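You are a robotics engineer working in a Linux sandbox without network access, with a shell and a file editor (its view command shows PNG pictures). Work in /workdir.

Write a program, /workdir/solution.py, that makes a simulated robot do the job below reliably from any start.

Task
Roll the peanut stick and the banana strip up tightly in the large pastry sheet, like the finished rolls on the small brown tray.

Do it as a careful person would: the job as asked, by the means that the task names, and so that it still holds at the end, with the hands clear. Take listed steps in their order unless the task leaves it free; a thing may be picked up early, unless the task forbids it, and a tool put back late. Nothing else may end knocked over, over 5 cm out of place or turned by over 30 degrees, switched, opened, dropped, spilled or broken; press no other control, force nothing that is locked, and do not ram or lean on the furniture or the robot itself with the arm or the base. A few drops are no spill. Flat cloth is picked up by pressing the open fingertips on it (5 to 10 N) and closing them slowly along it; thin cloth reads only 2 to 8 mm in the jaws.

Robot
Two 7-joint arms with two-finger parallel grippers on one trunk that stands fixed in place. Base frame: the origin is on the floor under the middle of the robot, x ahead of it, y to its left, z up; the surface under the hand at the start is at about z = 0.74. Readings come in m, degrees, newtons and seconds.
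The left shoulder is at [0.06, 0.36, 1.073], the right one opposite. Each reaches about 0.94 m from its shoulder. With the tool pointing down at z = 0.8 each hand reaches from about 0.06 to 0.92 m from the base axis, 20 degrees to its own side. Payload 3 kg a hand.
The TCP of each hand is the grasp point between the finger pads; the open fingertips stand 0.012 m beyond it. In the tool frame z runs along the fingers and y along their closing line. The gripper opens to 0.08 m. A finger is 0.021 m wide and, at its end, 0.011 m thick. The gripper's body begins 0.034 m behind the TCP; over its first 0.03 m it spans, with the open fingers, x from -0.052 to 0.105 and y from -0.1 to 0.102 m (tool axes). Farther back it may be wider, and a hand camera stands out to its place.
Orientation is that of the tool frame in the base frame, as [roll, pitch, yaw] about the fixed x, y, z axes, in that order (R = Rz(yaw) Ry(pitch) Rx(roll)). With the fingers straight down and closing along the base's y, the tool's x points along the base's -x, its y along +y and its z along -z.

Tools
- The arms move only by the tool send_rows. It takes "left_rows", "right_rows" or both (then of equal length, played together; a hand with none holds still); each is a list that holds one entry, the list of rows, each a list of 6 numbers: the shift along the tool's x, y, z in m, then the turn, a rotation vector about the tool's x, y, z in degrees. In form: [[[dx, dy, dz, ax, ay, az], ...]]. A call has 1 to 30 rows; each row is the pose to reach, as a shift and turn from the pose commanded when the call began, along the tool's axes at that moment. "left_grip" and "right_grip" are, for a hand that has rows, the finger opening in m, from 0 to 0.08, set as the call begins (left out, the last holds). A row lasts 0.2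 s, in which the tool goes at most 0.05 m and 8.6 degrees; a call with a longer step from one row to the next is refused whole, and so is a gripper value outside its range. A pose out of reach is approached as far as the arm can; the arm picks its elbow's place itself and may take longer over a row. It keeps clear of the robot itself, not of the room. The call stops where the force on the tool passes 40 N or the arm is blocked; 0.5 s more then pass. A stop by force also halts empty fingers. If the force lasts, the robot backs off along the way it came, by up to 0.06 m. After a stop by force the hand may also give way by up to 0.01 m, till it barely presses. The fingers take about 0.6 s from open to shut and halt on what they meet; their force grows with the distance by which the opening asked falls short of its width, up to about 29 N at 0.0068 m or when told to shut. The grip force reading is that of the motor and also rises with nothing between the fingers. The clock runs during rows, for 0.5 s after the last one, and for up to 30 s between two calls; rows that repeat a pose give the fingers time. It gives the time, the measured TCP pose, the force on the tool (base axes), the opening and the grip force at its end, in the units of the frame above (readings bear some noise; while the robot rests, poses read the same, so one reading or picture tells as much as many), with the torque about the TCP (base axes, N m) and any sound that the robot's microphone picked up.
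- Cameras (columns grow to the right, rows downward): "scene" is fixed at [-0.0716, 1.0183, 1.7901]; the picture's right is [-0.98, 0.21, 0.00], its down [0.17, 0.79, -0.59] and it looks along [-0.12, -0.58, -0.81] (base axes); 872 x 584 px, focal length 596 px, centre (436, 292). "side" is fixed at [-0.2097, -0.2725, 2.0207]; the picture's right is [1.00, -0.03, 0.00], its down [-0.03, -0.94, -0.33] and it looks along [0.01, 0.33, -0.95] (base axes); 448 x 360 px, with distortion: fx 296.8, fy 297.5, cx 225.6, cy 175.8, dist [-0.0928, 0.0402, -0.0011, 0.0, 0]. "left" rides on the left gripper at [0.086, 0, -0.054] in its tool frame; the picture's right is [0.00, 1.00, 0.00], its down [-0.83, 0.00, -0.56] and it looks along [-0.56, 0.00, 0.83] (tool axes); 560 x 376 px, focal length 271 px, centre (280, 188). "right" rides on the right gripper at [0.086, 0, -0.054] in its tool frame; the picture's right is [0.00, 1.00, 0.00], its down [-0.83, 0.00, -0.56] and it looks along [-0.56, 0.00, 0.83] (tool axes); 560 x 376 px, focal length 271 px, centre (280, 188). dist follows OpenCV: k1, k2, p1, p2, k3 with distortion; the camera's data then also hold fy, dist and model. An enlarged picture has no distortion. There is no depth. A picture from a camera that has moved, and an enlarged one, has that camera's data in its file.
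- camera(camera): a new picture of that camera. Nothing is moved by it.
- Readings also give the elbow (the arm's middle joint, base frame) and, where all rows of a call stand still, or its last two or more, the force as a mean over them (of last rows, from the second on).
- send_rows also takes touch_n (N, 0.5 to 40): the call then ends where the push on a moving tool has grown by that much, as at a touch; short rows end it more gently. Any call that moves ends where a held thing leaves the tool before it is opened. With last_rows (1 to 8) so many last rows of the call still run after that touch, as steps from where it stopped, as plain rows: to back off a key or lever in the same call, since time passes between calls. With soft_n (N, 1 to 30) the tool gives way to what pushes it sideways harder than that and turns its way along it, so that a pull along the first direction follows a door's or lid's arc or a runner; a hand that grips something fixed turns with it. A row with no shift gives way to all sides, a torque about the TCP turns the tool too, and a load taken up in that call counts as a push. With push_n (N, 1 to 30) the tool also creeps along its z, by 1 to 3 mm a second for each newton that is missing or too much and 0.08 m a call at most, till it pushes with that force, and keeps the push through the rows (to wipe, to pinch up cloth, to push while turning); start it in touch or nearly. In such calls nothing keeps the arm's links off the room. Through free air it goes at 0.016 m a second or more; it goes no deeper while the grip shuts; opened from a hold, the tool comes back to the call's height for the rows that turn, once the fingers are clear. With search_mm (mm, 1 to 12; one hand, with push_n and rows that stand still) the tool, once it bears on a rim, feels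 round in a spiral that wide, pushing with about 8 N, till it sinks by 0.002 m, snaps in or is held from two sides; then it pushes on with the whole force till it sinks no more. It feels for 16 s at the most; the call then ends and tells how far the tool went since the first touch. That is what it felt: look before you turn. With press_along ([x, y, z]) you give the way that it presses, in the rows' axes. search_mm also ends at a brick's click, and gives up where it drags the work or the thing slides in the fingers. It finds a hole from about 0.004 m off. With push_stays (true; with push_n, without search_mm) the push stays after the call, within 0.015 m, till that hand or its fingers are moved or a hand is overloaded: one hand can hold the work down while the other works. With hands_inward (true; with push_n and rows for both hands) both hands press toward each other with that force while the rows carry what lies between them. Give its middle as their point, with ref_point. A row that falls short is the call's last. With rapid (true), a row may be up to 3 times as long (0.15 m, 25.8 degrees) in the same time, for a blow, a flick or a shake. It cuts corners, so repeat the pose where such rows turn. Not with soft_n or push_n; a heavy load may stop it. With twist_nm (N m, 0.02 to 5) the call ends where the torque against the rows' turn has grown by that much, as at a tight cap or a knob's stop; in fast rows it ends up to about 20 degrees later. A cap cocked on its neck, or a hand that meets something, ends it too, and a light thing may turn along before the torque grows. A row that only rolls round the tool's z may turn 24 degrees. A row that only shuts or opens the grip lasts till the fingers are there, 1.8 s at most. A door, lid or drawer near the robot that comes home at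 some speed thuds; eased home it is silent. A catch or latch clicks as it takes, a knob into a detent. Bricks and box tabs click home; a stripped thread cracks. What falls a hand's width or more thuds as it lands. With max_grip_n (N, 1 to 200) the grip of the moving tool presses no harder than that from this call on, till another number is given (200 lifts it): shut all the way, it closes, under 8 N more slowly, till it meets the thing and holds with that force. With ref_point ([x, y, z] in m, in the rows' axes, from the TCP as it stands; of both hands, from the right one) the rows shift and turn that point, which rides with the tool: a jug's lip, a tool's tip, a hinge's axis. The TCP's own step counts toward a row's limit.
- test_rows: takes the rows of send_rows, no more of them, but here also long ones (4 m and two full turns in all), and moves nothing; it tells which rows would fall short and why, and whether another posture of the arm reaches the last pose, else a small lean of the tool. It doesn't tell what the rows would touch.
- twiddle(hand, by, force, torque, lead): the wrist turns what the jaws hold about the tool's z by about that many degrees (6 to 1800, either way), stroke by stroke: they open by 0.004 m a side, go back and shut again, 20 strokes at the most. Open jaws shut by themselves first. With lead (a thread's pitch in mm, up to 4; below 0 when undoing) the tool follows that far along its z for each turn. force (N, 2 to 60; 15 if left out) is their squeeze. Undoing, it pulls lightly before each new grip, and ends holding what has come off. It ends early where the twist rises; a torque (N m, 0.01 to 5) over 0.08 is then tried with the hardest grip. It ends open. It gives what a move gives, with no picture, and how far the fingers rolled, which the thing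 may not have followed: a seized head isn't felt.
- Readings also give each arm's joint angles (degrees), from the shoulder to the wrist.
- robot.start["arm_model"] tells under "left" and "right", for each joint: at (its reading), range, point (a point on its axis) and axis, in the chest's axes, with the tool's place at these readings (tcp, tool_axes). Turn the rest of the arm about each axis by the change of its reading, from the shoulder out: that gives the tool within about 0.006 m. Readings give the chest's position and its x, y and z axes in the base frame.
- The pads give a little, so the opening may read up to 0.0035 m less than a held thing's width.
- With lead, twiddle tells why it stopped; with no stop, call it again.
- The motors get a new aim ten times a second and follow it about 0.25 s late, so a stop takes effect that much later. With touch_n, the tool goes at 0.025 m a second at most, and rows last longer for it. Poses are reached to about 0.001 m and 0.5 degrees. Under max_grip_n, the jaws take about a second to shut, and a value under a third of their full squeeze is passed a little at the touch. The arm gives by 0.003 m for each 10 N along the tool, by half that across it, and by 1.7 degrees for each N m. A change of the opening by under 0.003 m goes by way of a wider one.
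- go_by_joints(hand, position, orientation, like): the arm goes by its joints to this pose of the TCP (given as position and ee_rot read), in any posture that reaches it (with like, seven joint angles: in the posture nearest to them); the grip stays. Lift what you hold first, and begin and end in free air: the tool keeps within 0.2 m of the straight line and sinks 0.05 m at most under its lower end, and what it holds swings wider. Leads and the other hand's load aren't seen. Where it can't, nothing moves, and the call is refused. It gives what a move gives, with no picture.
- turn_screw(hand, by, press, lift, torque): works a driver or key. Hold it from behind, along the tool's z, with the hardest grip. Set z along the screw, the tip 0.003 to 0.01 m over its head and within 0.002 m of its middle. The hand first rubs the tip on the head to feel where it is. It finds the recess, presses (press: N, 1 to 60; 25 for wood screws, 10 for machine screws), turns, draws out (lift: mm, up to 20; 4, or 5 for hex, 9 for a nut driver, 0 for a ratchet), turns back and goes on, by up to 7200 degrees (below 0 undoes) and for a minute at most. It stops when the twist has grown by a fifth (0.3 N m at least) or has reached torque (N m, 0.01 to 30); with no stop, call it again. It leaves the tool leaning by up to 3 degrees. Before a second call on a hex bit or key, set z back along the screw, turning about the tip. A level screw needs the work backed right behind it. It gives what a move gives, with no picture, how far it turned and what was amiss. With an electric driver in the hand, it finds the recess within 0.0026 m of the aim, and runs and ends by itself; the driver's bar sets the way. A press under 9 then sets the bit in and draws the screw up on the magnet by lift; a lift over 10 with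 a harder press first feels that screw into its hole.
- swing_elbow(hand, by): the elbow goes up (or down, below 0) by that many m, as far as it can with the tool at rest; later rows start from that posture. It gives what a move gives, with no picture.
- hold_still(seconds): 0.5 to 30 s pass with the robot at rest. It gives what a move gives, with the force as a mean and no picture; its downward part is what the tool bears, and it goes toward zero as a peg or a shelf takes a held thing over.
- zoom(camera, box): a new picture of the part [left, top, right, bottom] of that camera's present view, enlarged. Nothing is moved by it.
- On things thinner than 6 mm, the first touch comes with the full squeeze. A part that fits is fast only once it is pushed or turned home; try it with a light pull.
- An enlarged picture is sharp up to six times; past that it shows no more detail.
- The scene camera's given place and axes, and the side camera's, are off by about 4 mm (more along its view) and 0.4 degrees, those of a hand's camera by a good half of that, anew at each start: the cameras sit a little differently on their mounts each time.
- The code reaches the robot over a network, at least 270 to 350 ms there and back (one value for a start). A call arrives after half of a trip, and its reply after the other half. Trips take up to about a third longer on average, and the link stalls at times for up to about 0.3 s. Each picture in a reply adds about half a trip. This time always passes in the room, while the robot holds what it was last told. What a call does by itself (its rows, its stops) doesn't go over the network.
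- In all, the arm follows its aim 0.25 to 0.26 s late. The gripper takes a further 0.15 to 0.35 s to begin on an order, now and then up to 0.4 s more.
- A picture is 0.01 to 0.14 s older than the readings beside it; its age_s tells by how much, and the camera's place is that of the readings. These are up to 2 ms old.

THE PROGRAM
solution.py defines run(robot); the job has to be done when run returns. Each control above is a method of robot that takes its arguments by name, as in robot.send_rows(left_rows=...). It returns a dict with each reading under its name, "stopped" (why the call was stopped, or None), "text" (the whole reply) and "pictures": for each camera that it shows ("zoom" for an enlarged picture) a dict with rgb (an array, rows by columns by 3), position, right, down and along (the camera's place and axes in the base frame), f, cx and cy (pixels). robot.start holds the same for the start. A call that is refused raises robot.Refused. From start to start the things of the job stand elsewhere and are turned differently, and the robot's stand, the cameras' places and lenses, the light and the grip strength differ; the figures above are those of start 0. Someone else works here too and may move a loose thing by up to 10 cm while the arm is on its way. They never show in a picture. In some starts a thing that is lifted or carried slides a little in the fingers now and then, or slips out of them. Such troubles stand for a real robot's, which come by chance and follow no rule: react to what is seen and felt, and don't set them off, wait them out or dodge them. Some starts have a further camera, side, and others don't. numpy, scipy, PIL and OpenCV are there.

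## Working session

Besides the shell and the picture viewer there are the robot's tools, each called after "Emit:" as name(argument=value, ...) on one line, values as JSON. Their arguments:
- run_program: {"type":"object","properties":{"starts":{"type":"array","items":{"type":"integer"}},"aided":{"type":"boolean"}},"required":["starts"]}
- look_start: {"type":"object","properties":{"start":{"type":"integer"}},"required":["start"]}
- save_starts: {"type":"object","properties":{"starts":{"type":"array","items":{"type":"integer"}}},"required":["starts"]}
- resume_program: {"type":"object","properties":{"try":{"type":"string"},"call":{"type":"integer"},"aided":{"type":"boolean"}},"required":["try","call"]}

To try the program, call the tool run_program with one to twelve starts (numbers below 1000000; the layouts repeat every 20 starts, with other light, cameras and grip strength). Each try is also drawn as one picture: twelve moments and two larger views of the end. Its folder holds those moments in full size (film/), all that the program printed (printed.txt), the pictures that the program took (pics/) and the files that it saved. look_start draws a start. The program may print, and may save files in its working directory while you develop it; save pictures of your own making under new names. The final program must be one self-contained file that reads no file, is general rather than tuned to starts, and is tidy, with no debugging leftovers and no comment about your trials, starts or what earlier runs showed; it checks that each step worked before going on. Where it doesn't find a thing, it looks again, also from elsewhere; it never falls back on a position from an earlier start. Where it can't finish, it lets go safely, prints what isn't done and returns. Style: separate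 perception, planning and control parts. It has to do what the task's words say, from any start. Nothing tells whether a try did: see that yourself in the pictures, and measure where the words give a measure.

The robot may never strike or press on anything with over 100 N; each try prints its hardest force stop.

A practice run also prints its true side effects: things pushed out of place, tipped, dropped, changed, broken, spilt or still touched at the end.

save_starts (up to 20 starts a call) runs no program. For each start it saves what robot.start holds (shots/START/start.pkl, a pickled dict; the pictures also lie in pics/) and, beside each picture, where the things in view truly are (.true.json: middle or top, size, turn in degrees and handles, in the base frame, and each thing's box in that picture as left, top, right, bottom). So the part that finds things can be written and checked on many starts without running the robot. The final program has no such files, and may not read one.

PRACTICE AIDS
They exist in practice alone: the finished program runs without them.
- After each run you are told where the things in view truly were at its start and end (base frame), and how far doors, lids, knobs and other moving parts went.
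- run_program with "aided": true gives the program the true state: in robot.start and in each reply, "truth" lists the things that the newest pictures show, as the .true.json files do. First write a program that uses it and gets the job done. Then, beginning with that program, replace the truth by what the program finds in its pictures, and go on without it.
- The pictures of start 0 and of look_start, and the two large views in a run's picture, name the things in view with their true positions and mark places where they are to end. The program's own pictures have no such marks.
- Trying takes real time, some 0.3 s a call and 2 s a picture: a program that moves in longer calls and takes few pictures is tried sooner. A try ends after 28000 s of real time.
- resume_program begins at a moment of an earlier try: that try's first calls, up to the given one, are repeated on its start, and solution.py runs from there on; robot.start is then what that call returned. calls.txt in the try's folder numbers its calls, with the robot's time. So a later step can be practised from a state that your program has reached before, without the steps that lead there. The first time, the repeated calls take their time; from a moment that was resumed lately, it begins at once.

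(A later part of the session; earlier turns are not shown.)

```bash
cd /workdir; cat dev/hook.py dev/exp.py; for d in runs/040_*; do echo == $d; cat $d/log.txt | cut -c1-220; done
```

```text
# ======================= dev only
import os, pickle, functools, time as _time, traceback
START = int(os.getcwd().split('start')[-1].split('_')[0]) if '_start' in os.getcwd() else 0
_log = open('log.txt', 'a') if '_start' in os.getcwd() else None
np.set_printoptions(precision=1, suppress=True, linewidth=200)
G = {}; TRUTH = {}; COUNT = [0]
def log(*a): print(f"[{G['job'].arms.state['t']:.0f}]" if 'job' in G else '', *a, file=_log, flush=True)
def _fk(model,q):
    R=np.eye(3); t=np.zeros(3); pts=[]; axs=[]
    for p,a,q0,qi in zip(model['point'],model['axis'],model['at'],q):
        p=R@np.array(p)+t; a=R@np.array(a); pts.append(p); axs.append(a)
        Q=Rotation.from_rotvec(a/np.linalg.norm(a)*np.radians(qi-q0)).as_matrix(); R=Q@R; t=Q@(t-p)+p
    return np.array(pts),np.array(axs)
def gap(arms):
    out=[]
    for h,k in HANDS.items():
        P,A=_fk(arms.robot.start['arm_model'][h],arms.state[h+'_joint angles']); out.append(P[5]-k*0.09*A[5])
    return round(float(np.linalg.norm(out[0]-out[1])),3)
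def _look(self, hand):
    reply=self.robot.camera(camera=hand); pic=reply['pictures'][hand]
    for t in reply.get('truth', []): TRUTH[t['name']]=t
    COUNT[0]+=1; B=G['job'].board
    pickle.dump(dict(pic=pic,hand=hand,tag=G.get('tag'),truth=dict(TRUTH),mount=self.mounts[hand],wood=self.wood[hand],board=None if B is None else (*B.origin[:2],B.yaw)),open(f"v{COUNT[0]:02d}_{G.get('tag')}_{hand}.pkl",'wb'))
    return View(pic,self.mounts[hand],self.wood[hand])
Eyes.look=_look
def fmt(x):
    if isinstance(x,Edge): return f"Edge(v {x.v*1e3:.1f} u {[round(float(u)*1e3,1) for u in x.u.values()]})"
    if isinstance(x,Stick): return f"Stick({x.middle*1e3} {x.yaw:.1f})"
    if isinstance(x,Board): return f"Board({x.origin[:2]*1e3} {x.yaw:.2f})"
    if isinstance(x,(float,np.floating)): return f"{x*1e3:.1f}"
    if isinstance(x,tuple): return '('+', '.join(map(fmt,x))+')'
    if isinstance(x,(str,int,bool,np.bool_)) or x is None: return str(x)
    return '.'
def true():
    B=G['job'].board
    if B is None or not TRUTH: return ''
    s=''
    try:
        c=B.from_base(TRUTH['large pastry sheet']['corners']); s+=f" sheet u{np.round(c[:,0]*1e3)} v{c[:,1].mean()*1e3:.0f}"
        for n in (PEANUT,BANANA): s+=f" {n[0]}{np.round(B.from_base(TRUTH[n]['centre'])*1e3)}"
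    except KeyError: pass
    return s
def trace(cls,name,tag=False,after=None):
    f=getattr(cls,name)
    @functools.wraps(f)
    def g(self,*a,**k):
        old=G.get('tag')
        if tag: G['tag']=name.replace('_','')+(str(a[0])[:2].replace('-1','N') if a and isinstance(a[0],(int,str)) else '')
        r=f(self,*a,**k); G['tag']=old
        log(name,*map(fmt,a),'->',fmt(r),after(self,*a) if after else '')
        return r
    setattr(cls,name,g)
_W=lambda j,*a: f"w {j.arms.opening('left')} {j.arms.opening('right')} gap {gap(j.arms)}"
for n in ('find_board',): trace(Job,n,True,lambda j: f"{fmt(j.board)} true {TRUTH.get('blue pastry board',{}).get('centre')} {TRUTH.get('blue pastry board',{}).get('yaw')} mounts {[m*1e3 for m in j.eyes.mounts.values()]} wood {[m*100 for m in j.eyes.wood.values()]}")
for n in ('search_board','search_stick','slide_out','lay','firm_bundle','firm_roll','wind'): trace(Job,n,True)
trace(Job,'survey',after=lambda j,u: fmt(j.board)+true())
trace(Job,'bundle_foot'); trace(Pastry,'edge')
for n in ('pick','put','take_edge','pinch_edge','carry_over','squeeze'): trace(Job,n,after=_W)
_fs=find_stick
def find_stick(view,board,name,around,radius):
    r=_fs(view,board,name,around,radius); t=TRUTH.get(name)
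    log('   find',name,fmt(r),'' if r is None or t is None else f"err {(r.middle-t['centre'])*1e3} {line_angle(r.yaw-t['yaw']):.1f}"); return r
_mv=Arms.move
def _move(self,goals,*a,**k):
    r=_mv(self,goals,*a,**k); s=self.state
    if not r: log('   MOVE FAILED',s['stopped'],[(h,(self.pose(h)[0]-g[-1][0])*1e3) for h,g in goals.items()],k)
    if False: log('   push',[(G['job'].board.from_base(self.pose(h)[0])*1e3-[0,0,12],s[h+'_force']) for h in goals],'gap',gap(self))
    if 'lean' in s['text']: log('   LEAN',[l for l in s['text'].split('\n') if 'lean' in l])
    if gap(self)<0.14: log('   GAP',gap(self))
    return r
Arms.move=_move
def endviews(job,name,u,v=0.0):
    A=job.arms; B=job.board
    A.move({h:[camera_pose(B.to_base([u,v+k*0.085,0.01]),0.24,B.yaw-90*k,14)] for h,k in HANDS.items()},OPEN)
    for h,k in HANDS.items():
        p,R=A.pose(h); d=(B.to_base([u,v+k*0.07,0.013])-(p+R@[0.086,0,-0.054]))@np.array([R[:,1],R@[-0.8265,0,-0.5629],R@[-0.5629,0,0.8265]]).T
        c=np.array([280,188])+271.3*d[:2]/d[2]; w=271.3*0.055/d[2]
        rgb=A.robot.zoom(camera=h,box=[int(c[0]-w),int(c[1]-w*0.67),int(c[0]+w),int(c[1]+w*0.67)])['pictures']['zoom']['rgb']
        COUNT[0]+=1; cv2.imwrite(f'x{COUNT[0]:02d}_{name}{h[0]}.png',rgb[::-1,::-1,::-1])
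def run(robot):
    job=G['job']=Job(robot)
    try: job.do()
    except (GiveUp, robot.Refused) as reason: log('GIVEUP',reason); print('GIVEUP',reason)
    except Exception: log(traceback.format_exc()); print('CRASH')
    job.withdraw()
    try:
        G['tag']='end'; views=job.survey(0.03); P=Pastry(views,job.board,z=0.012)
        w=np.array([[P.reach(s,P.middle+a,0.004) for a in np.linspace(-0.075,0.075,11)] for s in (NEAR,FAR)])*1e3
        log('END widths',w[1]-w[0],'bare',P.bare(PEANUT),P.bare(BANANA))
        endviews(job,'end',np.median(w.mean(0))/1e3,P.middle)
    except Exception: log(traceback.format_exc())
_calls = open('calls.log', 'a') if '_start' in os.getcwd() else None
class Spy:
    def __init__(s, robot): s.r = robot; s.start = robot.start; s.Refused = robot.Refused
    def __getattr__(s, n):
        f = getattr(s.r, n)
        def g(**k):
            r = f(**k); B = G['job'].board if 'job' in G else None
            if n not in ('camera', 'zoom'):
                hs = [h for h in HANDS if h + '_rows' in k or k.get('hand') == h]
                def P(h):
                    R = Rotation.from_euler('xyz', r[h + '_ee_rot'], degrees=True).as_matrix(); p = np.array(r[h + '_position']) + FINGERTIP * R[:, 2]
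                    return (B.from_base(p) if B else p) * 1e3
                print(f"[{r['t']:.1f}]", G.get('tag'), n, {a: (len(b[0]) if a.endswith('_rows') else (round(b, 4) if isinstance(b, float) else b)) for a, b in k.items() if a not in ('position', 'orientation', 'like', 'right_grip' if len(hs) == 2 else '', 'right_rows' if len(hs) == 2 else '')},
                      *[f"| {h[0]} {P(h)} F{r[h + '_force']} w {r[h + '_grip_width']} g {r[h + '_grip_force']} E{np.round(np.array(r[h + '_elbow'])*100).astype(int)} q{np.round(r[h + '_joint angles']).astype(int)}" for h in hs], (r['stopped'] or '')[:70], file=_calls, flush=True)
            return r
        return g
_run0 = run
def run(robot): _run0(Spy(robot))
def revive(robot, folder, nl, nr):
    import glob
    robot = Spy(robot)
    if 'arm_model' not in robot.start: robot.start['arm_model'] = pickle.load(open('/workdir/shots/0/start.pkl', 'rb'))['arm_model']
    job = G['job'] = Job(robot)
    for h, n in (('left', nl), ('right', nr)):
        d = pickle.load(open(glob.glob(f'/workdir/runs/{folder}/v{n:02d}_*.pkl')[0], 'rb'))
        job.eyes.mounts[h] = d['mount']; job.eyes.wood[h] = d['wood']; job.board = Board(*d['board'])
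    return job
def snap(job, name, hands=HANDS, box=(150, 170, 410, 345)):
    for h in hands:
        rgb = job.arms.robot.zoom(camera=h, box=list(box))['pictures']['zoom']['rgb']
        COUNT[0] += 1; cv2.imwrite(f'x{COUNT[0]:02d}_{name}{h[0]}.png', rgb[..., ::-1])
def variant():
    n=int(open('/workdir/dev/var.txt').read()); open('/workdir/dev/var.txt','w').write(str(n+1)); return n

INNER_FLAP=[0.064,0.070][START//20%2]
def _look_ends(job,name):
    A=job.arms; B=job.board; u=B.from_base(TRUTH[PEANUT]['centre'])[0]+0.008; v=B.from_base(TRUTH[PEANUT]['centre'])[1]
    job.survey(u); q={h:A.state[h+'_joint angles'] for h in HANDS}; aim=dict(A.aim)
    endviews(job,name,u,v)
    A.move({h:[aim[h]] for h in HANDS})
_fb=Job.firm_bundle
def _fbx(self):
    _look_ends(self,'fold'); _fb(self); _look_ends(self,'tuck')
Job.firm_bundle=_fbx
_fr=Job.firm_roll
def _frx(self):
    _look_ends(self,'outer'); _fr(self)
Job.firm_roll=_frx
== runs/040_start681
[3] search_board -> Board([ 469.8 -134. ] -6.07) 
[38] find_board -> None Board([ 469.9 -146.7] -5.99) true [0.47, -0.147, 0.748] -96.0 mounts [array([ 1.5,  1.9,  2.2, -0.3, -5. ,  2.5]), array([-0. ,  2. , -0.6,  1.7, -1.3,  0.4])] wood [array([30.8, 46.1]), array([32
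[41] survey 60.0 -> . Board([ 469.7 -147.3] -5.99) sheet u[  53.   35. -131. -116.] v-7 p[-39. 255.  -4.] b[ 65. 346.  -8.]
[41] edge 1 -> Edge(v -0.5 u [36.5, 50.5]) 
[54] survey 60.0 -> . Board([ 470.  -147.2] -5.92) sheet u[ 79. -90. -86.  84.] v-4 p[-39. 254.  -4.] b[ 65. 346.  -8.]
[54] edge 1 -> Edge(v -3.0 u [79.0, 82.5]) 
[68] survey 60.0 -> . Board([ 470.1 -147.1] -5.89) sheet u[121. -48. -47. 122.] v-4 p[-39. 254.  -4.] b[ 65. 346.  -8.]
[68] edge 1 -> Edge(v -4.0 u [120.8, 121.0]) 
[68] slide_out 1 -> (Edge(v -4.0 u [120.8, 121.0]), .) 
[68] edge -1 -> Edge(v -4.0 u [-49.0, -48.5]) 
[73]    find peanut stick Stick([455.1 113.2 750. ] 90.7) err [-1.9  3.2 -2. ] 0.7
[73] search_stick peanut stick -> Stick([455.1 113.2 750. ] 90.7) 
[78]    find peanut stick Stick([456.9 110.  750. ] 90.4) err [-0.1 -0.  -2. ] 0.4
[86] pick left peanut stick Stick([455.1 113.2 750. ] 90.7) -> True w 0.0149 0.0801 gap 0.655
[95] put left 14.3 -4.0 -> None w 0.0149 0.0801 gap 0.427
[98]    find peanut stick Stick([ 482.8 -150.1  765. ] 84.8) err [-0.2  1.9  0. ] 0.8
[98] lay peanut stick 14.3 -4.0 -> None 
[103]    find banana strip Stick([570.  192.3 750. ] 85.7) err [-0.   2.3  2. ] 0.7
[103] search_stick banana strip -> Stick([570.  192.3 750. ] 85.7) 
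[108]    find banana strip Stick([570.4 192.  750. ] 84.9) err [0.4 2.  2. ] -0.1
[115]    MOVE FAILED stopped in row 9 (left hand): the force on the tool changed by as much as was asked; the commanded pose now lies on the row's line, as far along as the tool got [('left', array([ 0.3, -0.5,  3. ]))] 
[118] pick left banana strip Stick([570.  192.3 750. ] 85.7) -> True w 0.0148 0.0801 gap 0.702
[126]    MOVE FAILED stopped in row 3 (left hand): the force on the tool changed by as much as was asked; the commanded pose now lies on the row's line, as far along as the tool got [('left', array([-0.9,  0.3,  8.6]))] 
[126] put left 48.3 -4.0 -> None w 0.0148 0.0801 gap 0.416
[129]    find banana strip Stick([ 517.3 -156.2  765. ] 84.1) err [-0.7  0.8  0. ] 0.1
[129] lay banana strip 48.3 -4.0 -> None 
[148] squeeze 31.3 -4.0 68.0 0.0 -> 31.0 w 0.0679 0.0719 gap 0.393
[150] survey -20.0 -> . Board([ 469.7 -147.1] -5.98) sheet u[122. -47. -47. 123.] v-4 p[22. -3.  9.] b[38. -5.  9.]
[150] edge -1 -> Edge(v -4.5 u [-48.0, -47.5]) 
[150]    find peanut stick Stick([ 490.7 -147.9  765. ] 85.1) err [-0.3  4.1  0. ] 1.1
[150]    find peanut stick Stick([ 491.3 -158.   765. ] 83.8) err [ 0.3 -6.   0. ] -0.2
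[150]    find banana strip Stick([ 507.1 -151.   765. ] 84.5) err [0.1 5.  0. ] 0.5
[150]    find banana strip Stick([ 507.2 -160.9  765. ] 82.8) err [ 0.2 -4.9  0. ] -1.2
[150] bundle_foot -1 . Edge(v -4.5 u [-48.0, -47.5]) -> 13.7 
[165] pinch_edge Edge(v -4.5 u [-48.0, -47.5]) -> True w 0.002 0.0015 gap 0.297
[177] carry_over -1 Edge(v -4.5 u [-48.0, -47.5]) 13.7 -> True w 0.0072 0.0086 gap 0.245
[178] survey 29.7 -> . Board([ 470.  -146.6] -5.95) sheet u[113.   9.  10. 117.] v-3 p[20. -3.  9.] b[41. -4.  9.]
[178] wind -1 -> None 
[181] survey 28.5 -> . Board([ 470. -147.] -5.94) sheet u[113.   9.  10. 117.] v-3 p[20. -3.  9.] b[41. -4.  9.]
[189] survey 0.0 -> . Board([ 469.7 -147.2] -5.96) sheet u[113.   9.  11. 117.] v-3 p[21. -3.  9.] b[41. -4.  9.]
[189] edge 1 -> Edge(v -3.0 u [106.0, 107.3]) 
[202] squeeze 27.5 -3.0 44.0 36.0 -> 35.6 w 0.0441 0.0723 gap 0.376
[202] firm_bundle -> None 
[204] survey 28.7 -> . Board([ 470.  -146.9] -5.96) sheet u[112.   8.   9. 115.] v-4 p[18. -2.  9.] b[35. -5.  9.]
[212] survey 60.0 -> . Board([ 470.2 -146.1] -5.96) sheet u[112.   8.   9. 114.] v-4 p[18. -3.  9.] b[34. -5.  9.]
[212] edge 1 -> Edge(v -4.0 u [112.0, 113.5]) 
[223] survey 60.0 -> . Board([ 470.  -146.6] -5.92) sheet u[118.  13.  14. 118.] v-4 p[24. -3.  9.] b[41. -4.  9.]
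[223] edge 1 -> Edge(v -4.0 u [117.0, 116.0]) 
[234] survey 60.0 -> . Board([ 470. -147.] -5.88) sheet u[121.  16.  16. 119.] v-4 p[26. -2.  9.] b[43. -4.  9.]
[234] edge 1 -> Edge(v -4.5 u [120.0, 118.5]) 
[234] slide_out 1 -> (Edge(v -4.5 u [120.0, 118.5]), .) 
[234] bundle_foot 1 . Edge(v -4.5 u [120.0, 118.5]) -> 50.0 
[250] take_edge 1 Edge(v -4.5 u [120.0, 118.5]) -> True w 0.0014 0.0013 gap 0.182
[262] carry_over 1 Edge(v -4.5 u [120.0, 118.5]) 50.0 -> True w 0.0087 0.0091 gap 0.273
[264] survey 34.0 -> . Board([ 469.9 -147.1] -5.95) sheet u[50. -3. -1. 50.] v-4 p[23. -2.  9.] b[40. -4.  9.]
[264] wind 1 -> None 
[267] survey 31.4 -> . Board([ 469.9 -146.8] -5.95) sheet u[50. -3. -1. 50.] v-4 p[23. -2.  9.] b[40. -4.  9.]
[274] survey 40.0 -> . Board([ 470.  -146.8] -5.91) sheet u[50. -3. -1. 50.] v-4 p[23. -2.  9.] b[40. -4.  9.]
[287] squeeze 31.0 -3.3 47.0 37.0 -> 35.2 w 0.0468 0.0722 gap 0.373
[302] squeeze 30.0 -43.3 47.0 37.0 -> 37.4 w 0.0468 0.0725 gap 0.407
[314] squeeze 31.0 36.7 47.0 37.0 -> 37.5 w 0.0468 0.0716 gap 0.34
[314] firm_roll -> None 
[324] survey 30.0 -> . Board([ 470.  -146.9] -5.92) sheet u[49.  1. -0. 50.] v-5 p[22. -2.  9.] b[39. -4.  9.]
[324] END widths [50.5 48.5 40.3 39.8 39.  38.5 38.  38.  37.5 39.3 45.5] bare 4.205713468458105e-14 0.00853958229223887
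== runs/040_start692
[3] search_board -> Board([349.7  19. ] -1.31) 
[36] find_board -> None Board([345.1   7.8] -1.48) true [0.345, 0.007, 0.748] -92.0 mounts [array([-0.1,  2.9, -2.8,  1. , -1.4, -1.9]), array([-0.2,  1.6,  0.4,  0.5,  3.6, -6.6])] wood [array([24.5, 38.1]), array([21. 
[39] survey 60.0 -> . Board([345.    7.7] -1.50) sheet u[  71.   67. -103.  -99.] v-8 p[-24. 267.  -4.] b[ 61. 254.  -4.]
[39] edge 1 -> Edge(v -6.0 u [67.5, 71.5]) 
[51] survey 60.0 -> . Board([345.3   7.7] -1.50) sheet u[ 96.  93. -76. -74.] v-8 p[-24. 267.  -4.] b[ 61. 254.  -4.]
[51] edge 1 -> Edge(v -6.5 u [93.8, 96.0]) 
[64] survey 60.0 -> . Board([345.3   7.5] -1.53) sheet u[119. 119. -50. -51.] v-8 p[-24. 267.  -4.] b[ 61. 254.  -4.]
[64] edge 1 -> Edge(v -7.0 u [119.5, 119.5]) 
[64] slide_out 1 -> (Edge(v -7.0 u [119.5, 119.5]), .) 
[64] edge -1 -> Edge(v -8.0 u [-51.5, -50.5]) 
[68]    find peanut stick Stick([326.8 276.1 750. ] 91.7) err [-1.2  1.1 -2. ] -0.3
[68] search_stick peanut stick -> Stick([326.8 276.1 750. ] 91.7) 
[76]    find peanut stick Stick([328.9 275.8 750. ] 93.0) err [ 0.9  0.8 -2. ] 1.0
[83]    MOVE FAILED stopped in row 8 (right hand): the force on the tool changed by as much as was asked; the commanded pose now lies on the row's line, as far along as the tool got [('right', array([ 0.6, -1.2,  3.1]))]
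[86] pick right peanut stick Stick([326.8 276.1 750. ] 91.7) -> True w 0.0799 0.015 gap 0.445
< truncated lines 223-383 >
...topped in row 8 (left hand): the force on the tool changed by as much as was asked; the commanded pose now lies on the row's line, as far along as the tool got [('left', array([ 0.7, -0.6,  0.5]))] 
[121] put left 53.3 5.0 -> None w 0.0152 0.0802 gap 0.414
[124]    find banana strip Stick([ 564.8 -158.6  765. ] 81.3) err [-1.2 -0.6  0. ] -0.7
[124] lay banana strip 53.3 5.0 -> None 
[141] squeeze 36.3 5.0 68.0 0.0 -> 30.5 w 0.0682 0.0716 gap 0.359
[143] survey -20.0 -> . Board([ 511.6 -155.2] -8.37) sheet u[120. -49. -48. 122.] v7 p[29.  4.  9.] b[45.  5.  9.]
[143] edge -1 -> Edge(v 5.0 u [-49.7, -49.0]) 
[143]    find peanut stick Stick([ 541.4 -150.5  765. ] 82.8) err [0.4 4.5 0. ] 0.8
[143]    find peanut stick Stick([ 541.6 -161.7  765. ] 81.5) err [ 0.6 -6.7  0. ] -0.5
[143]    find banana strip Stick([ 557.6 -154.3  765. ] 81.9) err [0.6 2.7 0. ] -0.1
[143]    find banana strip Stick([ 557.4 -164.   765. ] 79.4) err [ 0.4 -7.   0. ] -2.6
[143] bundle_foot -1 . Edge(v 5.0 u [-49.7, -49.0]) -> 21.7 
[158] pinch_edge Edge(v 5.0 u [-49.7, -49.0]) -> True w 0.0017 0.0021 gap 0.282
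[169] carry_over -1 Edge(v 5.0 u [-49.7, -49.0]) 21.7 -> True w 0.0075 0.0074 gap 0.219
[171] survey 37.7 -> . Board([ 511.7 -154.9] -8.36) sheet u[112.  19.  22. 113.] v6 p[31.  3.  9.] b[49.  4.  9.]
[171] wind -1 -> None 
[173] survey 39.1 -> . Board([ 511.7 -155.5] -8.37) sheet u[111.  19.  22. 113.] v7 p[31.  4.  9.] b[49.  5.  9.]
[180] survey 0.0 -> . Board([ 511.3 -155.1] -8.37) sheet u[112.  20.  22. 114.] v6 p[32.  4.  9.] b[50.  4.  9.]
[180] edge 1 -> Edge(v 4.5 u [104.5, 105.5]) 
[194] squeeze 37.0 4.5 44.0 36.0 -> 36.1 w 0.0436 0.0719 gap 0.347
[194] firm_bundle -> None 
[197] survey 39.5 -> . Board([ 511.7 -155.1] -8.41) sheet u[111.  17.  20. 114.] v6 p[29.  4.  9.] b[45.  4.  9.]
[205] survey 60.0 -> . Board([ 511.8 -155.6] -8.37) sheet u[111.  17.  20. 113.] v7 p[29.  5.  9.] b[45.  4.  9.]
[205] edge 1 -> Edge(v 5.5 u [112.0, 112.0]) 
[215] survey 60.0 -> . Board([ 511.9 -155.6] -8.36) sheet u[116.  23.  27. 120.] v7 p[36.  4.  9.] b[51.  4.  9.]
[215] edge 1 -> Edge(v 5.5 u [116.5, 119.0]) 
[215] slide_out 1 -> (Edge(v 5.5 u [116.5, 119.0]), .) 
[215] bundle_foot 1 . Edge(v 5.5 u [116.5, 119.0]) -> 59.5 
[231] take_edge 1 Edge(v 5.5 u [116.5, 119.0]) -> True w 0.0015 0.0013 gap 0.156
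[242] carry_over 1 Edge(v 5.5 u [116.5, 119.0]) 59.5 -> True w 0.0088 0.0088 gap 0.246
[243] survey 43.5 -> . Board([ 511.7 -155. ] -8.40) sheet u[59. 22. 17. 59.] v7 p[32.  4.  9.] b[47.  4.  9.]
[243] wind 1 -> None 
[246] survey 40.1 -> . Board([ 511.6 -155. ] -8.43) sheet u[59. 23. 17. 59.] v7 p[32.  4.  9.] b[47.  4.  9.]
[252] survey 40.0 -> . Board([ 511.7 -155.4] -8.40) sheet u[59. 22. 17. 59.] v7 p[32.  4.  9.] b[47.  4.  9.]
[265] squeeze 42.5 3.8 47.0 37.0 -> 36.7 w 0.0469 0.0722 gap 0.34
[276] squeeze 41.0 -36.2 47.0 37.0 -> 37.2 w 0.0469 0.0722 gap 0.376
[288] squeeze 41.5 43.8 47.0 37.0 -> 36.9 w 0.0469 0.0717 gap 0.306
[288] firm_roll -> None 
[298] survey 30.0 -> . Board([ 511.5 -155.1] -8.41) sheet u[60. 23. 23. 62.] v6 p[34.  4.  9.] b[50.  3.  9.]
[298] END widths [39.5 41.3 37.3 37.5 38.5 38.5 39.  38.  38.  39.5 38.8] bare 4.4047870819988024e-20 3.986366694637885e-06
== runs/040_start709
[3] search_board -> Board([360.4   8. ] -1.63) 
[37] find_board -> None Board([361.7  -3. ] -1.55) true [0.362, -0.003, 0.748] -91.0 mounts [array([ 2.7,  1.1, -0.7, -1.7, -1.7, -2.5]), array([ 2.4,  2.4, -4. ,  0.1, -6.2,  4.4])] wood [array([23.1, 35.1]), array([22.
[39] survey 60.0 -> . Board([361.9  -3. ] -1.59) sheet u[  54.   50. -120. -116.] v2 p[-111.  286.   -8.] b[ 15. 304.  -4.]
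[39] edge 1 -> Edge(v 3.5 u [49.5, 53.0]) 
[53] survey 60.0 -> . Board([362.   -2.6] -1.61) sheet u[ 89.  87. -83. -81.] v2 p[-111.  286.   -8.] b[ 15. 303.  -4.]
[53] edge 1 -> Edge(v 3.5 u [86.0, 87.5]) 
[66] survey 60.0 -> . Board([362.2  -2.8] -1.53) sheet u[120. -51. -50. 119.] v2 p[-111.  286.   -8.] b[ 15. 303.  -4.]
[66] edge 1 -> Edge(v 2.0 u [119.0, 118.3]) 
[66] slide_out 1 -> (Edge(v 2.0 u [119.0, 118.3]), .) 
[66] edge -1 -> Edge(v 2.5 u [-51.5, -51.5]) 
[70]    find peanut stick Stick([256.4 292.  750. ] 151.3) err [-2.6  6.   2. ] -4.7
[70] search_stick peanut stick -> Stick([256.4 292.  750. ] 151.3) 
[79]    find peanut stick Stick([258.5 283.6 750. ] 157.1) err [-0.5 -2.4  2. ] 1.1
[87] pick right peanut stick Stick([256.4 292.  750. ] 151.3) -> True w 0.0797 0.0149 gap 0.468
[96]    MOVE FAILED stopped in row 8 (right hand): the force on the tool changed by as much as was asked; the commanded pose now lies on the row's line, as far along as the tool got [('right', array([0.1, 1.4, 3.9]))] {'
[96] put right 17.5 2.5 -> None w 0.0797 0.0149 gap 0.664
[99]    find peanut stick Stick([379.1  -0.4 765. ] 88.6) err [-0.9 -2.4  0. ] 0.6
[99] lay peanut stick 17.5 2.5 -> None 
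[104]    find banana strip Stick([382.5 298.6 750. ] 146.6) err [-2.5 -1.4 -2. ] -0.4
[104] search_stick banana strip -> Stick([382.5 298.6 750. ] 146.6) 
[110]    find banana strip Stick([384.8 300.7 750. ] 146.6) err [-0.2  0.7 -2. ] -0.4
[117]    MOVE FAILED stopped in row 8 (left hand): the force on the tool changed by as much as was asked; the commanded pose now lies on the row's line, as far along as the tool got [('left', array([ 1.7, -0.6, -3. ]))] 
[120] pick left banana strip Stick([382.5 298.6 750. ] 146.6) -> True w 0.0149 0.08 gap 0.805
[128] put left 51.5 2.5 -> None w 0.0149 0.08 gap 0.553
[131]    find banana strip Stick([413.2  -1.3 765. ] 88.2) err [-0.8  0.7  0. ] -0.8
[131] lay banana strip 51.5 2.5 -> None 
[149] squeeze 34.5 2.5 68.0 0.0 -> 31.0 w 0.0685 0.0723 gap 0.381
[151] survey -20.0 -> . Board([361.9  -3.5] -1.56) sheet u[120. -50. -50. 119.] v3 p[28.  6.  9.] b[44.  3.  9.]
[151] edge -1 -> Edge(v 3.0 u [-50.5, -51.0]) 
[151]    find peanut stick Stick([390.5   6.5 765. ] 89.6) err [0.5 4.5 0. ] 1.6
[151]    find peanut stick Stick([391.1  -4.5 765. ] 87.4) err [ 1.1 -6.5  0. ] -0.6
[151]    find banana strip Stick([406.2   2.  765. ] 88.6) err [0.2 4.  0. ] 0.6
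[151]    find banana strip Stick([406.2  -6.9 765. ] 87.4) err [ 0.2 -4.9  0. ] -0.6
[151] bundle_foot -1 . Edge(v 3.0 u [-50.5, -51.0]) -> 20.7 
[165] pinch_edge Edge(v 3.0 u [-50.5, -51.0]) -> True w 0.002 0.002 gap 0.34
[177] carry_over -1 Edge(v 3.0 u [-50.5, -51.0]) 20.7 -> True w 0.0079 0.0078 gap 0.263
[179] survey 36.7 -> . Board([362.   -3.3] -1.52) sheet u[109.  12.  14. 105.] v-1 p[24.  3.  9.] b[40. -1.  9.]
[179] wind -1 -> None 
[181] survey 31.9 -> . Board([361.9  -3.1] -1.52) sheet u[109.  12.  14. 105.] v-1 p[24.  3.  9.] b[40. -1.  9.]
[188] survey 0.0 -> . Board([361.9  -3.3] -1.60) sheet u[109.  12.  14. 105.] v-1 p[24.  3.  9.] b[40. -1.  9.]
[188] edge 1 -> Edge(v -0.5 u [101.0, 98.0]) 
[201] squeeze 29.5 -0.5 44.0 36.0 -> 37.9 w 0.044 0.0725 gap 0.375
[201] firm_bundle -> None 
[203] survey 32.0 -> . Board([362.   -3.2] -1.49) sheet u[109.  12.  14. 105.] v-1 p[23.  3.  9.] b[39. -1.  9.]
[210] survey 60.0 -> . Board([362.2  -3. ] -1.57) sheet u[109.  12.  14. 105.] v-1 p[23.  3.  9.] b[39. -1.  9.]
[210] edge 1 -> Edge(v -1.0 u [107.5, 104.0]) 
[220] survey 60.0 -> . Board([362.2  -2.8] -1.58) sheet u[117. 112.  20.  28.] v-0 p[36.  2.  9.] b[52. -1.  9.]
[220] edge 1 -> Edge(v 0.0 u [111.0, 115.5]) 
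[231] survey 60.0 -> . Board([362.3  -3. ] -1.53) sheet u[118. 113.  26.  28.] v0 p[38.  2.  9.] b[54. -2.  9.]
[231] edge 1 -> Edge(v 0.5 u [112.5, 116.0]) 
[242] survey 60.0 -> . Board([362.2  -2.8] -1.53) sheet u[119. 115.  29.  30.] v-1 p[42.  2.  9.] b[57. -2.  9.]
[242] edge 1 -> Edge(v -0.5 u [114.0, 117.0]) 
[252] survey 60.0 -> . Board([362.2  -2.7] -1.61) sheet u[119.  34.  30. 119.] v-1 p[44.  2.  9.] b[60. -2.  9.]
[252] edge 1 -> Edge(v -1.0 u [117.5, 117.3]) 
[252] slide_out 1 -> (Edge(v -1.0 u [117.5, 117.3]), .) 
[252] bundle_foot 1 . Edge(v -1.0 u [117.5, 117.3]) -> 64.0 
[272] take_edge 1 Edge(v -1.0 u [117.5, 117.3]) -> False w 0.0398 0.04 gap 0.208
[274] survey 60.0 -> . Board([358.7  -3.1] -0.92) sheet u[112. 110.  26.  24.] v-1 p[34.  2.  9.] b[51. -3.  9.]
[274] edge 1 -> Edge(v 0.0 u [109.5, 110.0]) 
[285] survey 60.0 -> . Board([358.8  -2.7] -0.94) sheet u[117. 114.  32.  32.] v-1 p[42.  1.  9.] b[58. -3.  9.]
[285] edge 1 -> Edge(v -0.5 u [113.0, 115.0]) 
[295] survey 60.0 -> . Board([358.9  -3.3] -0.92) sheet u[116. 115.  37.  32.] v-0 p[45.  2.  9.] b[61. -4.  9.]
[295] edge 1 -> Edge(v 0.0 u [114.0, 115.0]) 
[306] survey 60.0 -> . Board([358.8  -3.2] -0.93) sheet u[118. 115.  42.  34.] v0 p[49.  2.  9.] b[64. -4.  9.]
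[306] edge 1 -> Edge(v -0.2 u [114.3, 116.5]) 
[316] survey 60.0 -> . Board([358.9  -3.2] -0.93) sheet u[119. 115.  44.  35.] v1 p[51.  2.  9.] b[67. -4.  9.]
[316] edge 1 -> Edge(v 0.0 u [114.3, 117.0]) 
[327] survey 60.0 -> . Board([358.8  -2.9] -0.96) sheet u[119. 115.  46.  37.] v0 p[52.  2.  9.] b[68. -4.  9.]
[327] edge 1 -> Edge(v 0.0 u [114.5, 117.8]) 
[337] survey 60.0 -> . Board([358.9  -3.2] -0.97) sheet u[119. 116.  48.  37.] v1 p[53.  2.  9.] b[68. -4.  9.]
[337] edge 1 -> Edge(v 0.0 u [115.0, 118.0]) 
[348] survey 60.0 -> . Board([358.8  -2.9] -0.93) sheet u[120. 116.  52.  38.] v0 p[54.  2.  9.] b[70. -4.  9.]
[348] edge 1 -> Edge(v 0.0 u [115.0, 118.0]) 
[359] survey 60.0 -> . Board([358.9  -2.5] -1.02) sheet u[116.  57.  40. 120.] v0 p[57.  2.  9.] b[73. -5.  9.]
[359] edge 1 -> Edge(v -0.5 u [115.0, 118.5]) 
[369] GIVEUP the sheet's edge could not be brought out over the board's rim
[382] survey 30.0 -> . Board([358.8  -2.8] -0.94) sheet u[103.  56.  34. 101.] v-4 p[54. -3.  9.] b[ 72. -12.  10.]
[382] END widths [61.3 60.5 59.5 57.  55.3 54.  53.  48.5 55.3 59.3 45.8] bare 1.1363063454446687e-16 0.000993857408563296
== runs/040_start710
[3] search_board -> Board([522.4 -32.9] 3.60) 
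[39] find_board -> None Board([525.2 -41.6] 3.46) true [0.526, -0.041, 0.748] -86.0 mounts [array([ 2.7,  2.2, -1.5,  2.6, -3.3, -0.5]), array([ 2.7,  0.2, -2. ,  0.3, -9.4, -0.8])] wood [array([20.8, 31.8]), array([22.5
[41] survey 60.0 -> . Board([525.3 -42.2] 3.47) sheet u[  33.   43. -125. -131.] v-5 p[-108.  281.   -8.] b[185. 265.  -8.]
[41] edge 1 -> Edge(v -9.5 u [41.5, 33.0]) 
[55] survey 60.0 -> . Board([525.3 -42.4] 3.50) sheet u[ 78.  83. -86. -92.] v-6 p[-108.  282.   -8.] b[185. 266.  -8.]
[55] edge 1 -> Edge(v -9.0 u [82.0, 77.0]) 
[69] survey 60.0 -> . Board([525.8 -42.1] 3.57) sheet u[121. 119. -51. -48.] v-9 p[-108.  281.   -8.] b[185. 265.  -8.]
[69] edge 1 -> Edge(v -9.0 u [118.0, 120.0]) 
[69] slide_out 1 -> (Edge(v -9.0 u [118.0, 120.0]), .) 
[69] edge -1 -> Edge(v -10.5 u [-52.0, -49.5]) 
[74]    find peanut stick Stick([398.  234.6 750. ] 110.5) err [-2.   2.6  2. ] -0.5
[74] search_stick peanut stick -> Stick([398.  234.6 750. ] 110.5) 
[79]    find peanut stick Stick([398.8 233.5 750. ] 111.4) err [-1.2  1.5  2. ] 0.4
[87] pick left peanut stick Stick([398.  234.6 750. ] 110.5) -> True w 0.015 0.0797 gap 0.76
[95]    MOVE FAILED stopped in row 7 (left hand): the force on the tool changed by as much as was asked; the commanded pose now lies on the row's line, as far along as the tool got [('left', array([ 0.4, -0.3,  4.5]))] {
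[95] put left 18.3 -10.5 -> None w 0.015 0.0797 gap 0.501
[98]    find peanut stick Stick([544.8 -52.3 765. ] 94.5) err [-0.2  0.7  0. ] 0.5
[98] lay peanut stick 18.3 -10.5 -> None 
[103]    find banana strip Stick([692.9 232.9 750. ] 42.1) err [-1.1 -1.1  2. ] 0.1
[103] search_stick banana strip -> Stick([692.9 232.9 750. ] 42.1) 
[109]    find banana strip Stick([695.3 235.  750. ] 41.9) err [1.3 1.  2. ] -0.1
[117] pick left banana strip Stick([692.9 232.9 750. ] 42.1) -> True w 0.0149 0.0797 gap 0.734
[125]    MOVE FAILED stopped in row 6 (left hand): the force on the tool changed by as much as was asked; the commanded pose now lies on the row's line, as far along as the tool got [('left', array([-0.4, -1.4,  4.9]))] 
[125] put left 52.3 -10.5 -> None w 0.0149 0.0797 gap 0.501
[128]    find banana strip Stick([577.9 -52.2 765. ] 93.1) err [-0.1 -0.2  0. ] 0.1
[128] lay banana strip 52.3 -10.5 -> None 
[148] squeeze 35.3 -10.5 68.0 0.0 -> 30.6 w 0.068 0.0723 gap 0.374
[150] survey -20.0 -> . Board([525.2 -41.6] 3.49) sheet u[121. 120. -51. -47.] v-10 p[ 28. -12.   9.] b[ 44. -14.   9.]
[150] edge -1 -> Edge(v -11.5 u [-51.0, -49.0]) 
[150]    find peanut stick Stick([553.2 -47.6 765. ] 94.4) err [-0.8  4.4  0. ] 0.4
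[150]    find peanut stick Stick([555.  -57.9 765. ] 93.3) err [ 1.  -5.9  0. ] -0.7
[150]    find banana strip Stick([569.7 -47.6 765. ] 94.4) err [-0.3  5.4  0. ] 0.4
[150]    find banana strip Stick([571.  -57.6 765. ] 93.3) err [ 1.  -4.6  0. ] -0.7
[150] bundle_foot -1 . Edge(v -11.5 u [-51.0, -49.0]) -> 20.1 
[165] pinch_edge Edge(v -11.5 u [-51.0, -49.0]) -> True w 0.0014 0.0017 gap 0.287
[177] carry_over -1 Edge(v -11.5 u [-51.0, -49.0]) 20.1 -> True w 0.0074 0.0075 gap 0.227
[179] survey 36.1 -> . Board([525.3 -42.4] 3.56) sheet u[112. 109.  17.  20.] v-8 p[ 29. -11.   9.] b[ 48. -13.   9.]
[179] wind -1 -> None 
[182] survey 37.0 -> . Board([525.5 -41.7] 3.55) sheet u[112. 108.  17.  20.] v-9 p[ 29. -12.   9.] b[ 48. -13.   9.]
[189] survey 0.0 -> . Board([525.3 -42.1] 3.47) sheet u[113. 109.  17.  20.] v-8 p[ 29. -12.   9.] b[ 48. -13.   9.]
[189] edge 1 -> Edge(v -8.5 u [101.3, 104.0]) 
[203] squeeze 35.5 -8.5 44.0 36.0 -> 36.1 w 0.0442 0.0724 gap 0.362
[203] firm_bundle -> None 
[206] survey 37.1 -> . Board([525.6 -42.1] 3.48) sheet u[112. 108.  15.  19.] v-8 p[ 28. -12.   9.] b[ 44. -14.   9.]
[214] survey 60.0 -> . Board([525.6 -41.2] 3.50) sheet u[112. 108.  15.  19.] v-9 p[ 28. -13.   9.] b[ 44. -15.   9.]
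[214] edge 1 -> Edge(v -9.5 u [107.5, 111.0]) 
[226] survey 60.0 -> . Board([525.6 -42. ] 3.59) sheet u[118. 119.  27.  25.] v-9 p[ 36. -11.   9.] b[ 52. -13.   9.]
[226] edge 1 -> Edge(v -9.5 u [118.5, 117.0]) 
[226] slide_out 1 -> (Edge(v -9.5 u [118.5, 117.0]), .) 
[226] bundle_foot 1 . Edge(v -9.5 u [118.5, 117.0]) -> 60.0 
[242] take_edge 1 Edge(v -9.5 u [118.5, 117.0]) -> True w 0.0015 0.0015 gap 0.171
[253] carry_over 1 Edge(v -9.5 u [118.5, 117.0]) 60.0 -> True w 0.0073 0.007 gap 0.254
[254] survey 44.0 -> . Board([525.5 -41.8] 3.49) sheet u[60. 57. 17. 22.] v-10 p[ 31. -11.   9.] b[ 47. -13.   9.]
[254] wind 1 -> None 
[257] survey 38.9 -> . Board([525.4 -41.6] 3.49) sheet u[60. 57. 17. 22.] v-10 p[ 31. -11.   9.] b[ 47. -13.   9.]
[265] survey 40.0 -> . Board([525.4 -42.3] 3.51) sheet u[60. 57. 17. 22.] v-9 p[ 31. -11.   9.] b[ 47. -13.   9.]
[279] squeeze 40.5 -8.5 47.0 37.0 -> 36.6 w 0.0472 0.0718 gap 0.354
[290] squeeze 39.5 -48.5 47.0 37.0 -> 36.7 w 0.0472 0.072 gap 0.391
[301] squeeze 40.0 31.5 47.0 37.0 -> 36.9 w 0.0472 0.0722 gap 0.321
[301] firm_roll -> None 
[310] survey 30.0 -> . Board([525.6 -42.3] 3.52) sheet u[60. 59. 23. 21.] v-8 p[ 32. -11.   9.] b[ 48. -13.   9.]
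[310] END widths [39.  38.  37.5 37.  38.  37.5 37.8 37.5 37.8 40.8 36.5] bare 4.896863345362615e-18 0.0001043972869714101
```

```bash
cd /workdir; sed -n 345,550p dev/main.py
```

```text
def rest_pose(hand, aside=0.33):
    return np.array([0.5, HANDS[hand] * aside, 1.03]), pointing_down(-90 * HANDS[hand])


def camera_pose(target, distance, heading, pitch):
    """The pose from which the hand's camera looks at target, along heading and pitch below the horizon."""
    axes = turn('z', heading) @ turn('y', pitch - 56) @ pointing_down(0)
    sight = turn('z', heading) @ turn('y', pitch) @ [1, 0, 0]
    return np.asarray(target) - distance * sight - axes @ [0.086, 0, -0.054], axes


def both_hands(board, v, waypoints, span=HAND_SPAN):
    """Both hands' poses for waypoints (u, z, tilt), either side of v."""
    return {hand: [board.tip(hand, u, v + sign * span, z, tilt) for u, z, tilt in waypoints]
            for hand, sign in HANDS.items()}


def slide_stroke(board, side, edge, backs=None):
    """One stroke that slides the edge square toward the rim. Returns the jaws' opening and each hand's poses.

    The leading fingers bear on the sheet. The trailing ones stay just clear of it or, if there is a bundle whose
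    back lies at backs {hand: u}, push that along.
    """
    opening = 0.012
    if backs:
        room = min(side * (edge.u[hand] - backs[hand]) for hand in HANDS) + 0.003
        opening = float(np.clip(room - PRESS_INSET - FINGER, opening, OPEN))
    lead = opening / 2 + FINGER
    tilt = np.arctan(0.0012 / lead)
    skew = np.arctan2(edge.u['right'] - edge.u['left'], 2 * HAND_SPAN)
    middle = np.mean(list(edge.u.values()))
    way = side * (BOARD_HALF[0] + OVERHANG) - middle
    part = 1 / np.ceil((abs(way) + abs(np.tan(skew)) * SLIDE_SPAN) / STROKE)

    poses = {}
    for hand, sign in HANDS.items():
        ahead = -sign * np.tan(skew) * SLIDE_SPAN
        start = backs[hand] + side * (opening / 2 - 0.003) if backs else middle + ahead - side * (PRESS_INSET + lead)
        shift = part * (way - ahead)
        slip = np.clip(shift, -0.001, 0.001)
        stations = ((-slip, 0.04, 0), (-slip, 0.004, 0), (-slip, 0.002, 0), (slip, -0.0014, 0),
                    (shift + slip, -0.0014, part), (shift + slip, 0.003, part), (shift + slip, 0.03, part))
        poses[hand] = [board.tip(hand, start + u, edge.v + sign * SLIDE_SPAN * np.cos(skew * (1 - done)), z + 0.0012,
                                 side * np.degrees(tilt), np.degrees(skew) * (1 - done)) for u, z, done in stations]
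    return opening, poses


class Scoop:
    """The way of the outer fingers up under an overhanging edge, and of the inner ones toward them."""

    DEPTH, LIFT, SLOPE = 0.009, 0.003, 0.5

    def __init__(self, board, side, edge):
        self.board, self.side, self.v, self.tilt = board, side, edge.v, np.radians(SCOOP_TILT[side])
        self.opening = (self.DEPTH + 0.0025) / np.sin(self.tilt)
        self.touch = edge.overhangs(side) - self.DEPTH * np.tan(self.tilt)

    def poses(self, stations, opening):
        """Both hands' poses for stations (out, z) of the outer fingertips, out being counted from the rim."""
        poses = {hand: [] for hand in HANDS}
        for outs, z in stations:
            for (hand, sign), out in zip(HANDS.items(), np.broadcast_to(outs, 2)):
                u = self.side * (BOARD_HALF[0] + out - np.cos(self.tilt) * opening / 2)
                poses[hand].append(self.board.tip(hand, u, self.v + sign * HAND_SPAN, z + np.sin(self.tilt) * opening / 2,
                                                  self.side * np.degrees(self.tilt)))
        return poses

    def beside(self, z):
        return self.poses([(self.touch + 0.006, z)], self.opening)

    def lift(self):
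        return self.poses([(np.maximum(self.touch - 0.001 - self.SLOPE * (z + self.DEPTH), 0.002), z)
                           for z in (-self.DEPTH, -0.005, 0.0, self.LIFT)], self.opening)

    def closing(self):
        """(opening, poses) in small steps, so that the outer fingers stay under the edge."""
        openings = np.linspace(self.opening, 0, int(np.ceil(self.opening / 0.009)) + 1)[1:]
        return [(opening, self.poses([(max(-0.006, -0.002 - 0.003 * i), self.LIFT)], opening))
                for i, opening in enumerate(openings)]


def winding_arc(side, edge_u, foot_u):
    """Waypoints that carry the edge up and over the bundle, whose foot is at foot_u, and draw the flap taut."""
    height, lean = BUNDLE_HEIGHT[side], -side * 25.0
    flap = abs(edge_u - foot_u) - BITE
    radius = flap - height + 0.003
    rise = [(foot_u + side * 0.85 * flap * np.cos(angle), 0.85 * flap * np.sin(angle), tilt * (side == FAR))
            for angle, tilt in zip(np.radians([25, 45, 65]), (15, 10, 5))]
    over = [(foot_u - side * slack * radius * np.sin(angle), height + slack * radius * np.cos(angle), lean * part)
            for angle, slack, part in zip(np.radians([0, 25, 50, 70]), (0.9, 0.92, 0.95, 1.0), (0, 0.3, 0.6, 0.9))]
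    return rise + over + [(foot_u - side * (radius + TAUT[side]), height + 0.005, lean)]


def fetching_hand(stick):
    """The hand on the stick's side, unless the stick lies too near that shoulder."""
    near, other = sorted(HANDS, key=lambda hand: np.linalg.norm(stick.middle[:2] - SHOULDERS[hand]))
    cramped = np.linalg.norm(stick.middle[:2] - SHOULDERS[near]) < 0.31
    return other if cramped and np.linalg.norm(stick.middle[:2] - SHOULDERS[other]) < 0.82 else near


def grasp_pose(hand, stick, above=0.0):
    """Jaws across the stick, with the fingertips a little under its middle."""
    outboard = -90 * HANDS[hand]
    return stick.middle + [0, 0, FINGERTIP - 0.003 + above], pointing_down(outboard + line_angle(stick.yaw - outboard))


# ----------------------------------------------------------------------------------------------------- control

class Arms:
    """Moves the hands to poses (position, axes) in the base frame."""

    ELBOW_OUT = [-35, 60, 68, 120, -72, 58, -15]
    ELBOW_HEIGHT = 1.17

    def __init__(self, robot):
        self.robot, self.state = robot, robot.start
        self.aim = {hand: self.pose(hand) for hand in HANDS}

    def pose(self, hand):
        turned = Rotation.from_euler('xyz', self.state[hand + '_ee_rot'], degrees=True)
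        return np.array(self.state[hand + '_position'], float), turned.as_matrix()

    def opening(self, hand):
        return self.state[hand + '_grip_width']

    def path(self, goals, step, swing):
        """Poses row by row through each hand's goals, the hands keeping pace."""
        paths = {hand: [self.aim[hand]] for hand in goals}
        for poses in zip(*goals.values()):
            legs = {hand: (position - paths[hand][-1][0], Rotation.from_matrix(paths[hand][-1][1].T @ axes).as_rotvec())
                    for hand, (position, axes) in zip(goals, poses)}
            rows = max(max(np.linalg.norm(shift) / step, np.degrees(np.linalg.norm(spin)) / swing)
                       for shift, spin in legs.values())
            for hand, (shift, spin) in legs.items():
                position, axes = paths[hand][-1]
                paths[hand] += [(position + shift * part, axes @ Rotation.from_rotvec(spin * part).as_matrix())
                                for part in np.linspace(0, 1, int(rows) + 2)[1:]]
        return {hand: path[1:] for hand, path in paths.items()}

    def move(self, goals, grip=None, step=0.045, swing=8.0, hold=0, **options):
        """Go through goals {hand: [poses]}. Returns whether the hands got there without being stopped."""
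        paths = {hand: path + path[-1:] * hold for hand, path in self.path(goals, step, swing).items()}
        if grip is not None:
            options.setdefault('max_grip_n', 200)
        for first in range(0, len(next(iter(paths.values()))), 30):
            call = dict(options)
            for hand, path in paths.items():
                start, start_axes = self.aim[hand]
                call[hand + '_rows'] = [[[*(start_axes.T @ (position - start)).tolist(),
                                          *Rotation.from_matrix(start_axes.T @ axes).as_rotvec(degrees=True).tolist()]
                                         for position, axes in path[first:first + 30]]]
                if grip is not None:
                    call[hand + '_grip'] = float(grip)
                self.aim[hand] = path[first:first + 30][-1]
            self.state = self.robot.send_rows(**call)
            if self.state['stopped']:
                self.aim.update({hand: self.pose(hand) for hand in goals})
                return False
        return all([self.take_stock(hand) for hand in goals])

    def take_stock(self, hand):
        """Go on from where the hand truly is. Returns whether that is where it was sent."""
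        (position, axes), (wanted, wanted_axes) = self.pose(hand), self.aim[hand]
        askew = np.degrees(Rotation.from_matrix(axes.T @ wanted_axes).magnitude()) > 2.0
        self.aim[hand] = position, axes if askew else wanted_axes
        return not askew and np.linalg.norm(position - wanted) < 0.012

    def stay(self, hands, grip=None, hold=0, **options):
        return self.move({hand: [self.aim[hand]] for hand in hands}, grip, hold=hold, **options)

    def let_go(self, hands, opening):
        self.stay(hands, opening, hold=2, max_grip_n=12)

    def holding_sheet(self):
        return all(self.opening(hand) > 0.0007 for hand in HANDS)

    def rise(self, hands, by, step=0.015):
        return self.move({hand: [(self.aim[hand][0] + [0, 0, by], self.aim[hand][1])] for hand in hands}, step=step)

    def spread_elbow(self, hand, pose):
        """Go to pose with the elbow swung outward, which keeps the forearms apart when the hands work side by side."""
        angles = Rotation.from_matrix(pose[1]).as_euler('xyz', degrees=True)
        try:
            self.state = self.robot.go_by_joints(hand=hand, position=pose[0].tolist(), orientation=angles.tolist(),
                                                 like=self.ELBOW_OUT)
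            _, y, z = self.state[hand + '_elbow']
            if z > self.ELBOW_HEIGHT + 0.03 and HANDS[hand] * y > SHOULDERS['left'][1]:
                self.state = self.robot.swing_elbow(hand=hand, by=self.ELBOW_HEIGHT - z)
            self.aim[hand] = self.pose(hand)
        except self.robot.Refused:
            self.aim[hand] = self.pose(hand)
            self.move({hand: [pose]})


# ----------------------------------------------------------------------------------------------------- the job

class Job:
    def __init__(self, robot):
        self.arms, self.eyes = Arms(robot), Eyes(robot)
        self.board = None

    def do(self):
        self.find_board()
        self.lay_fillings()
```

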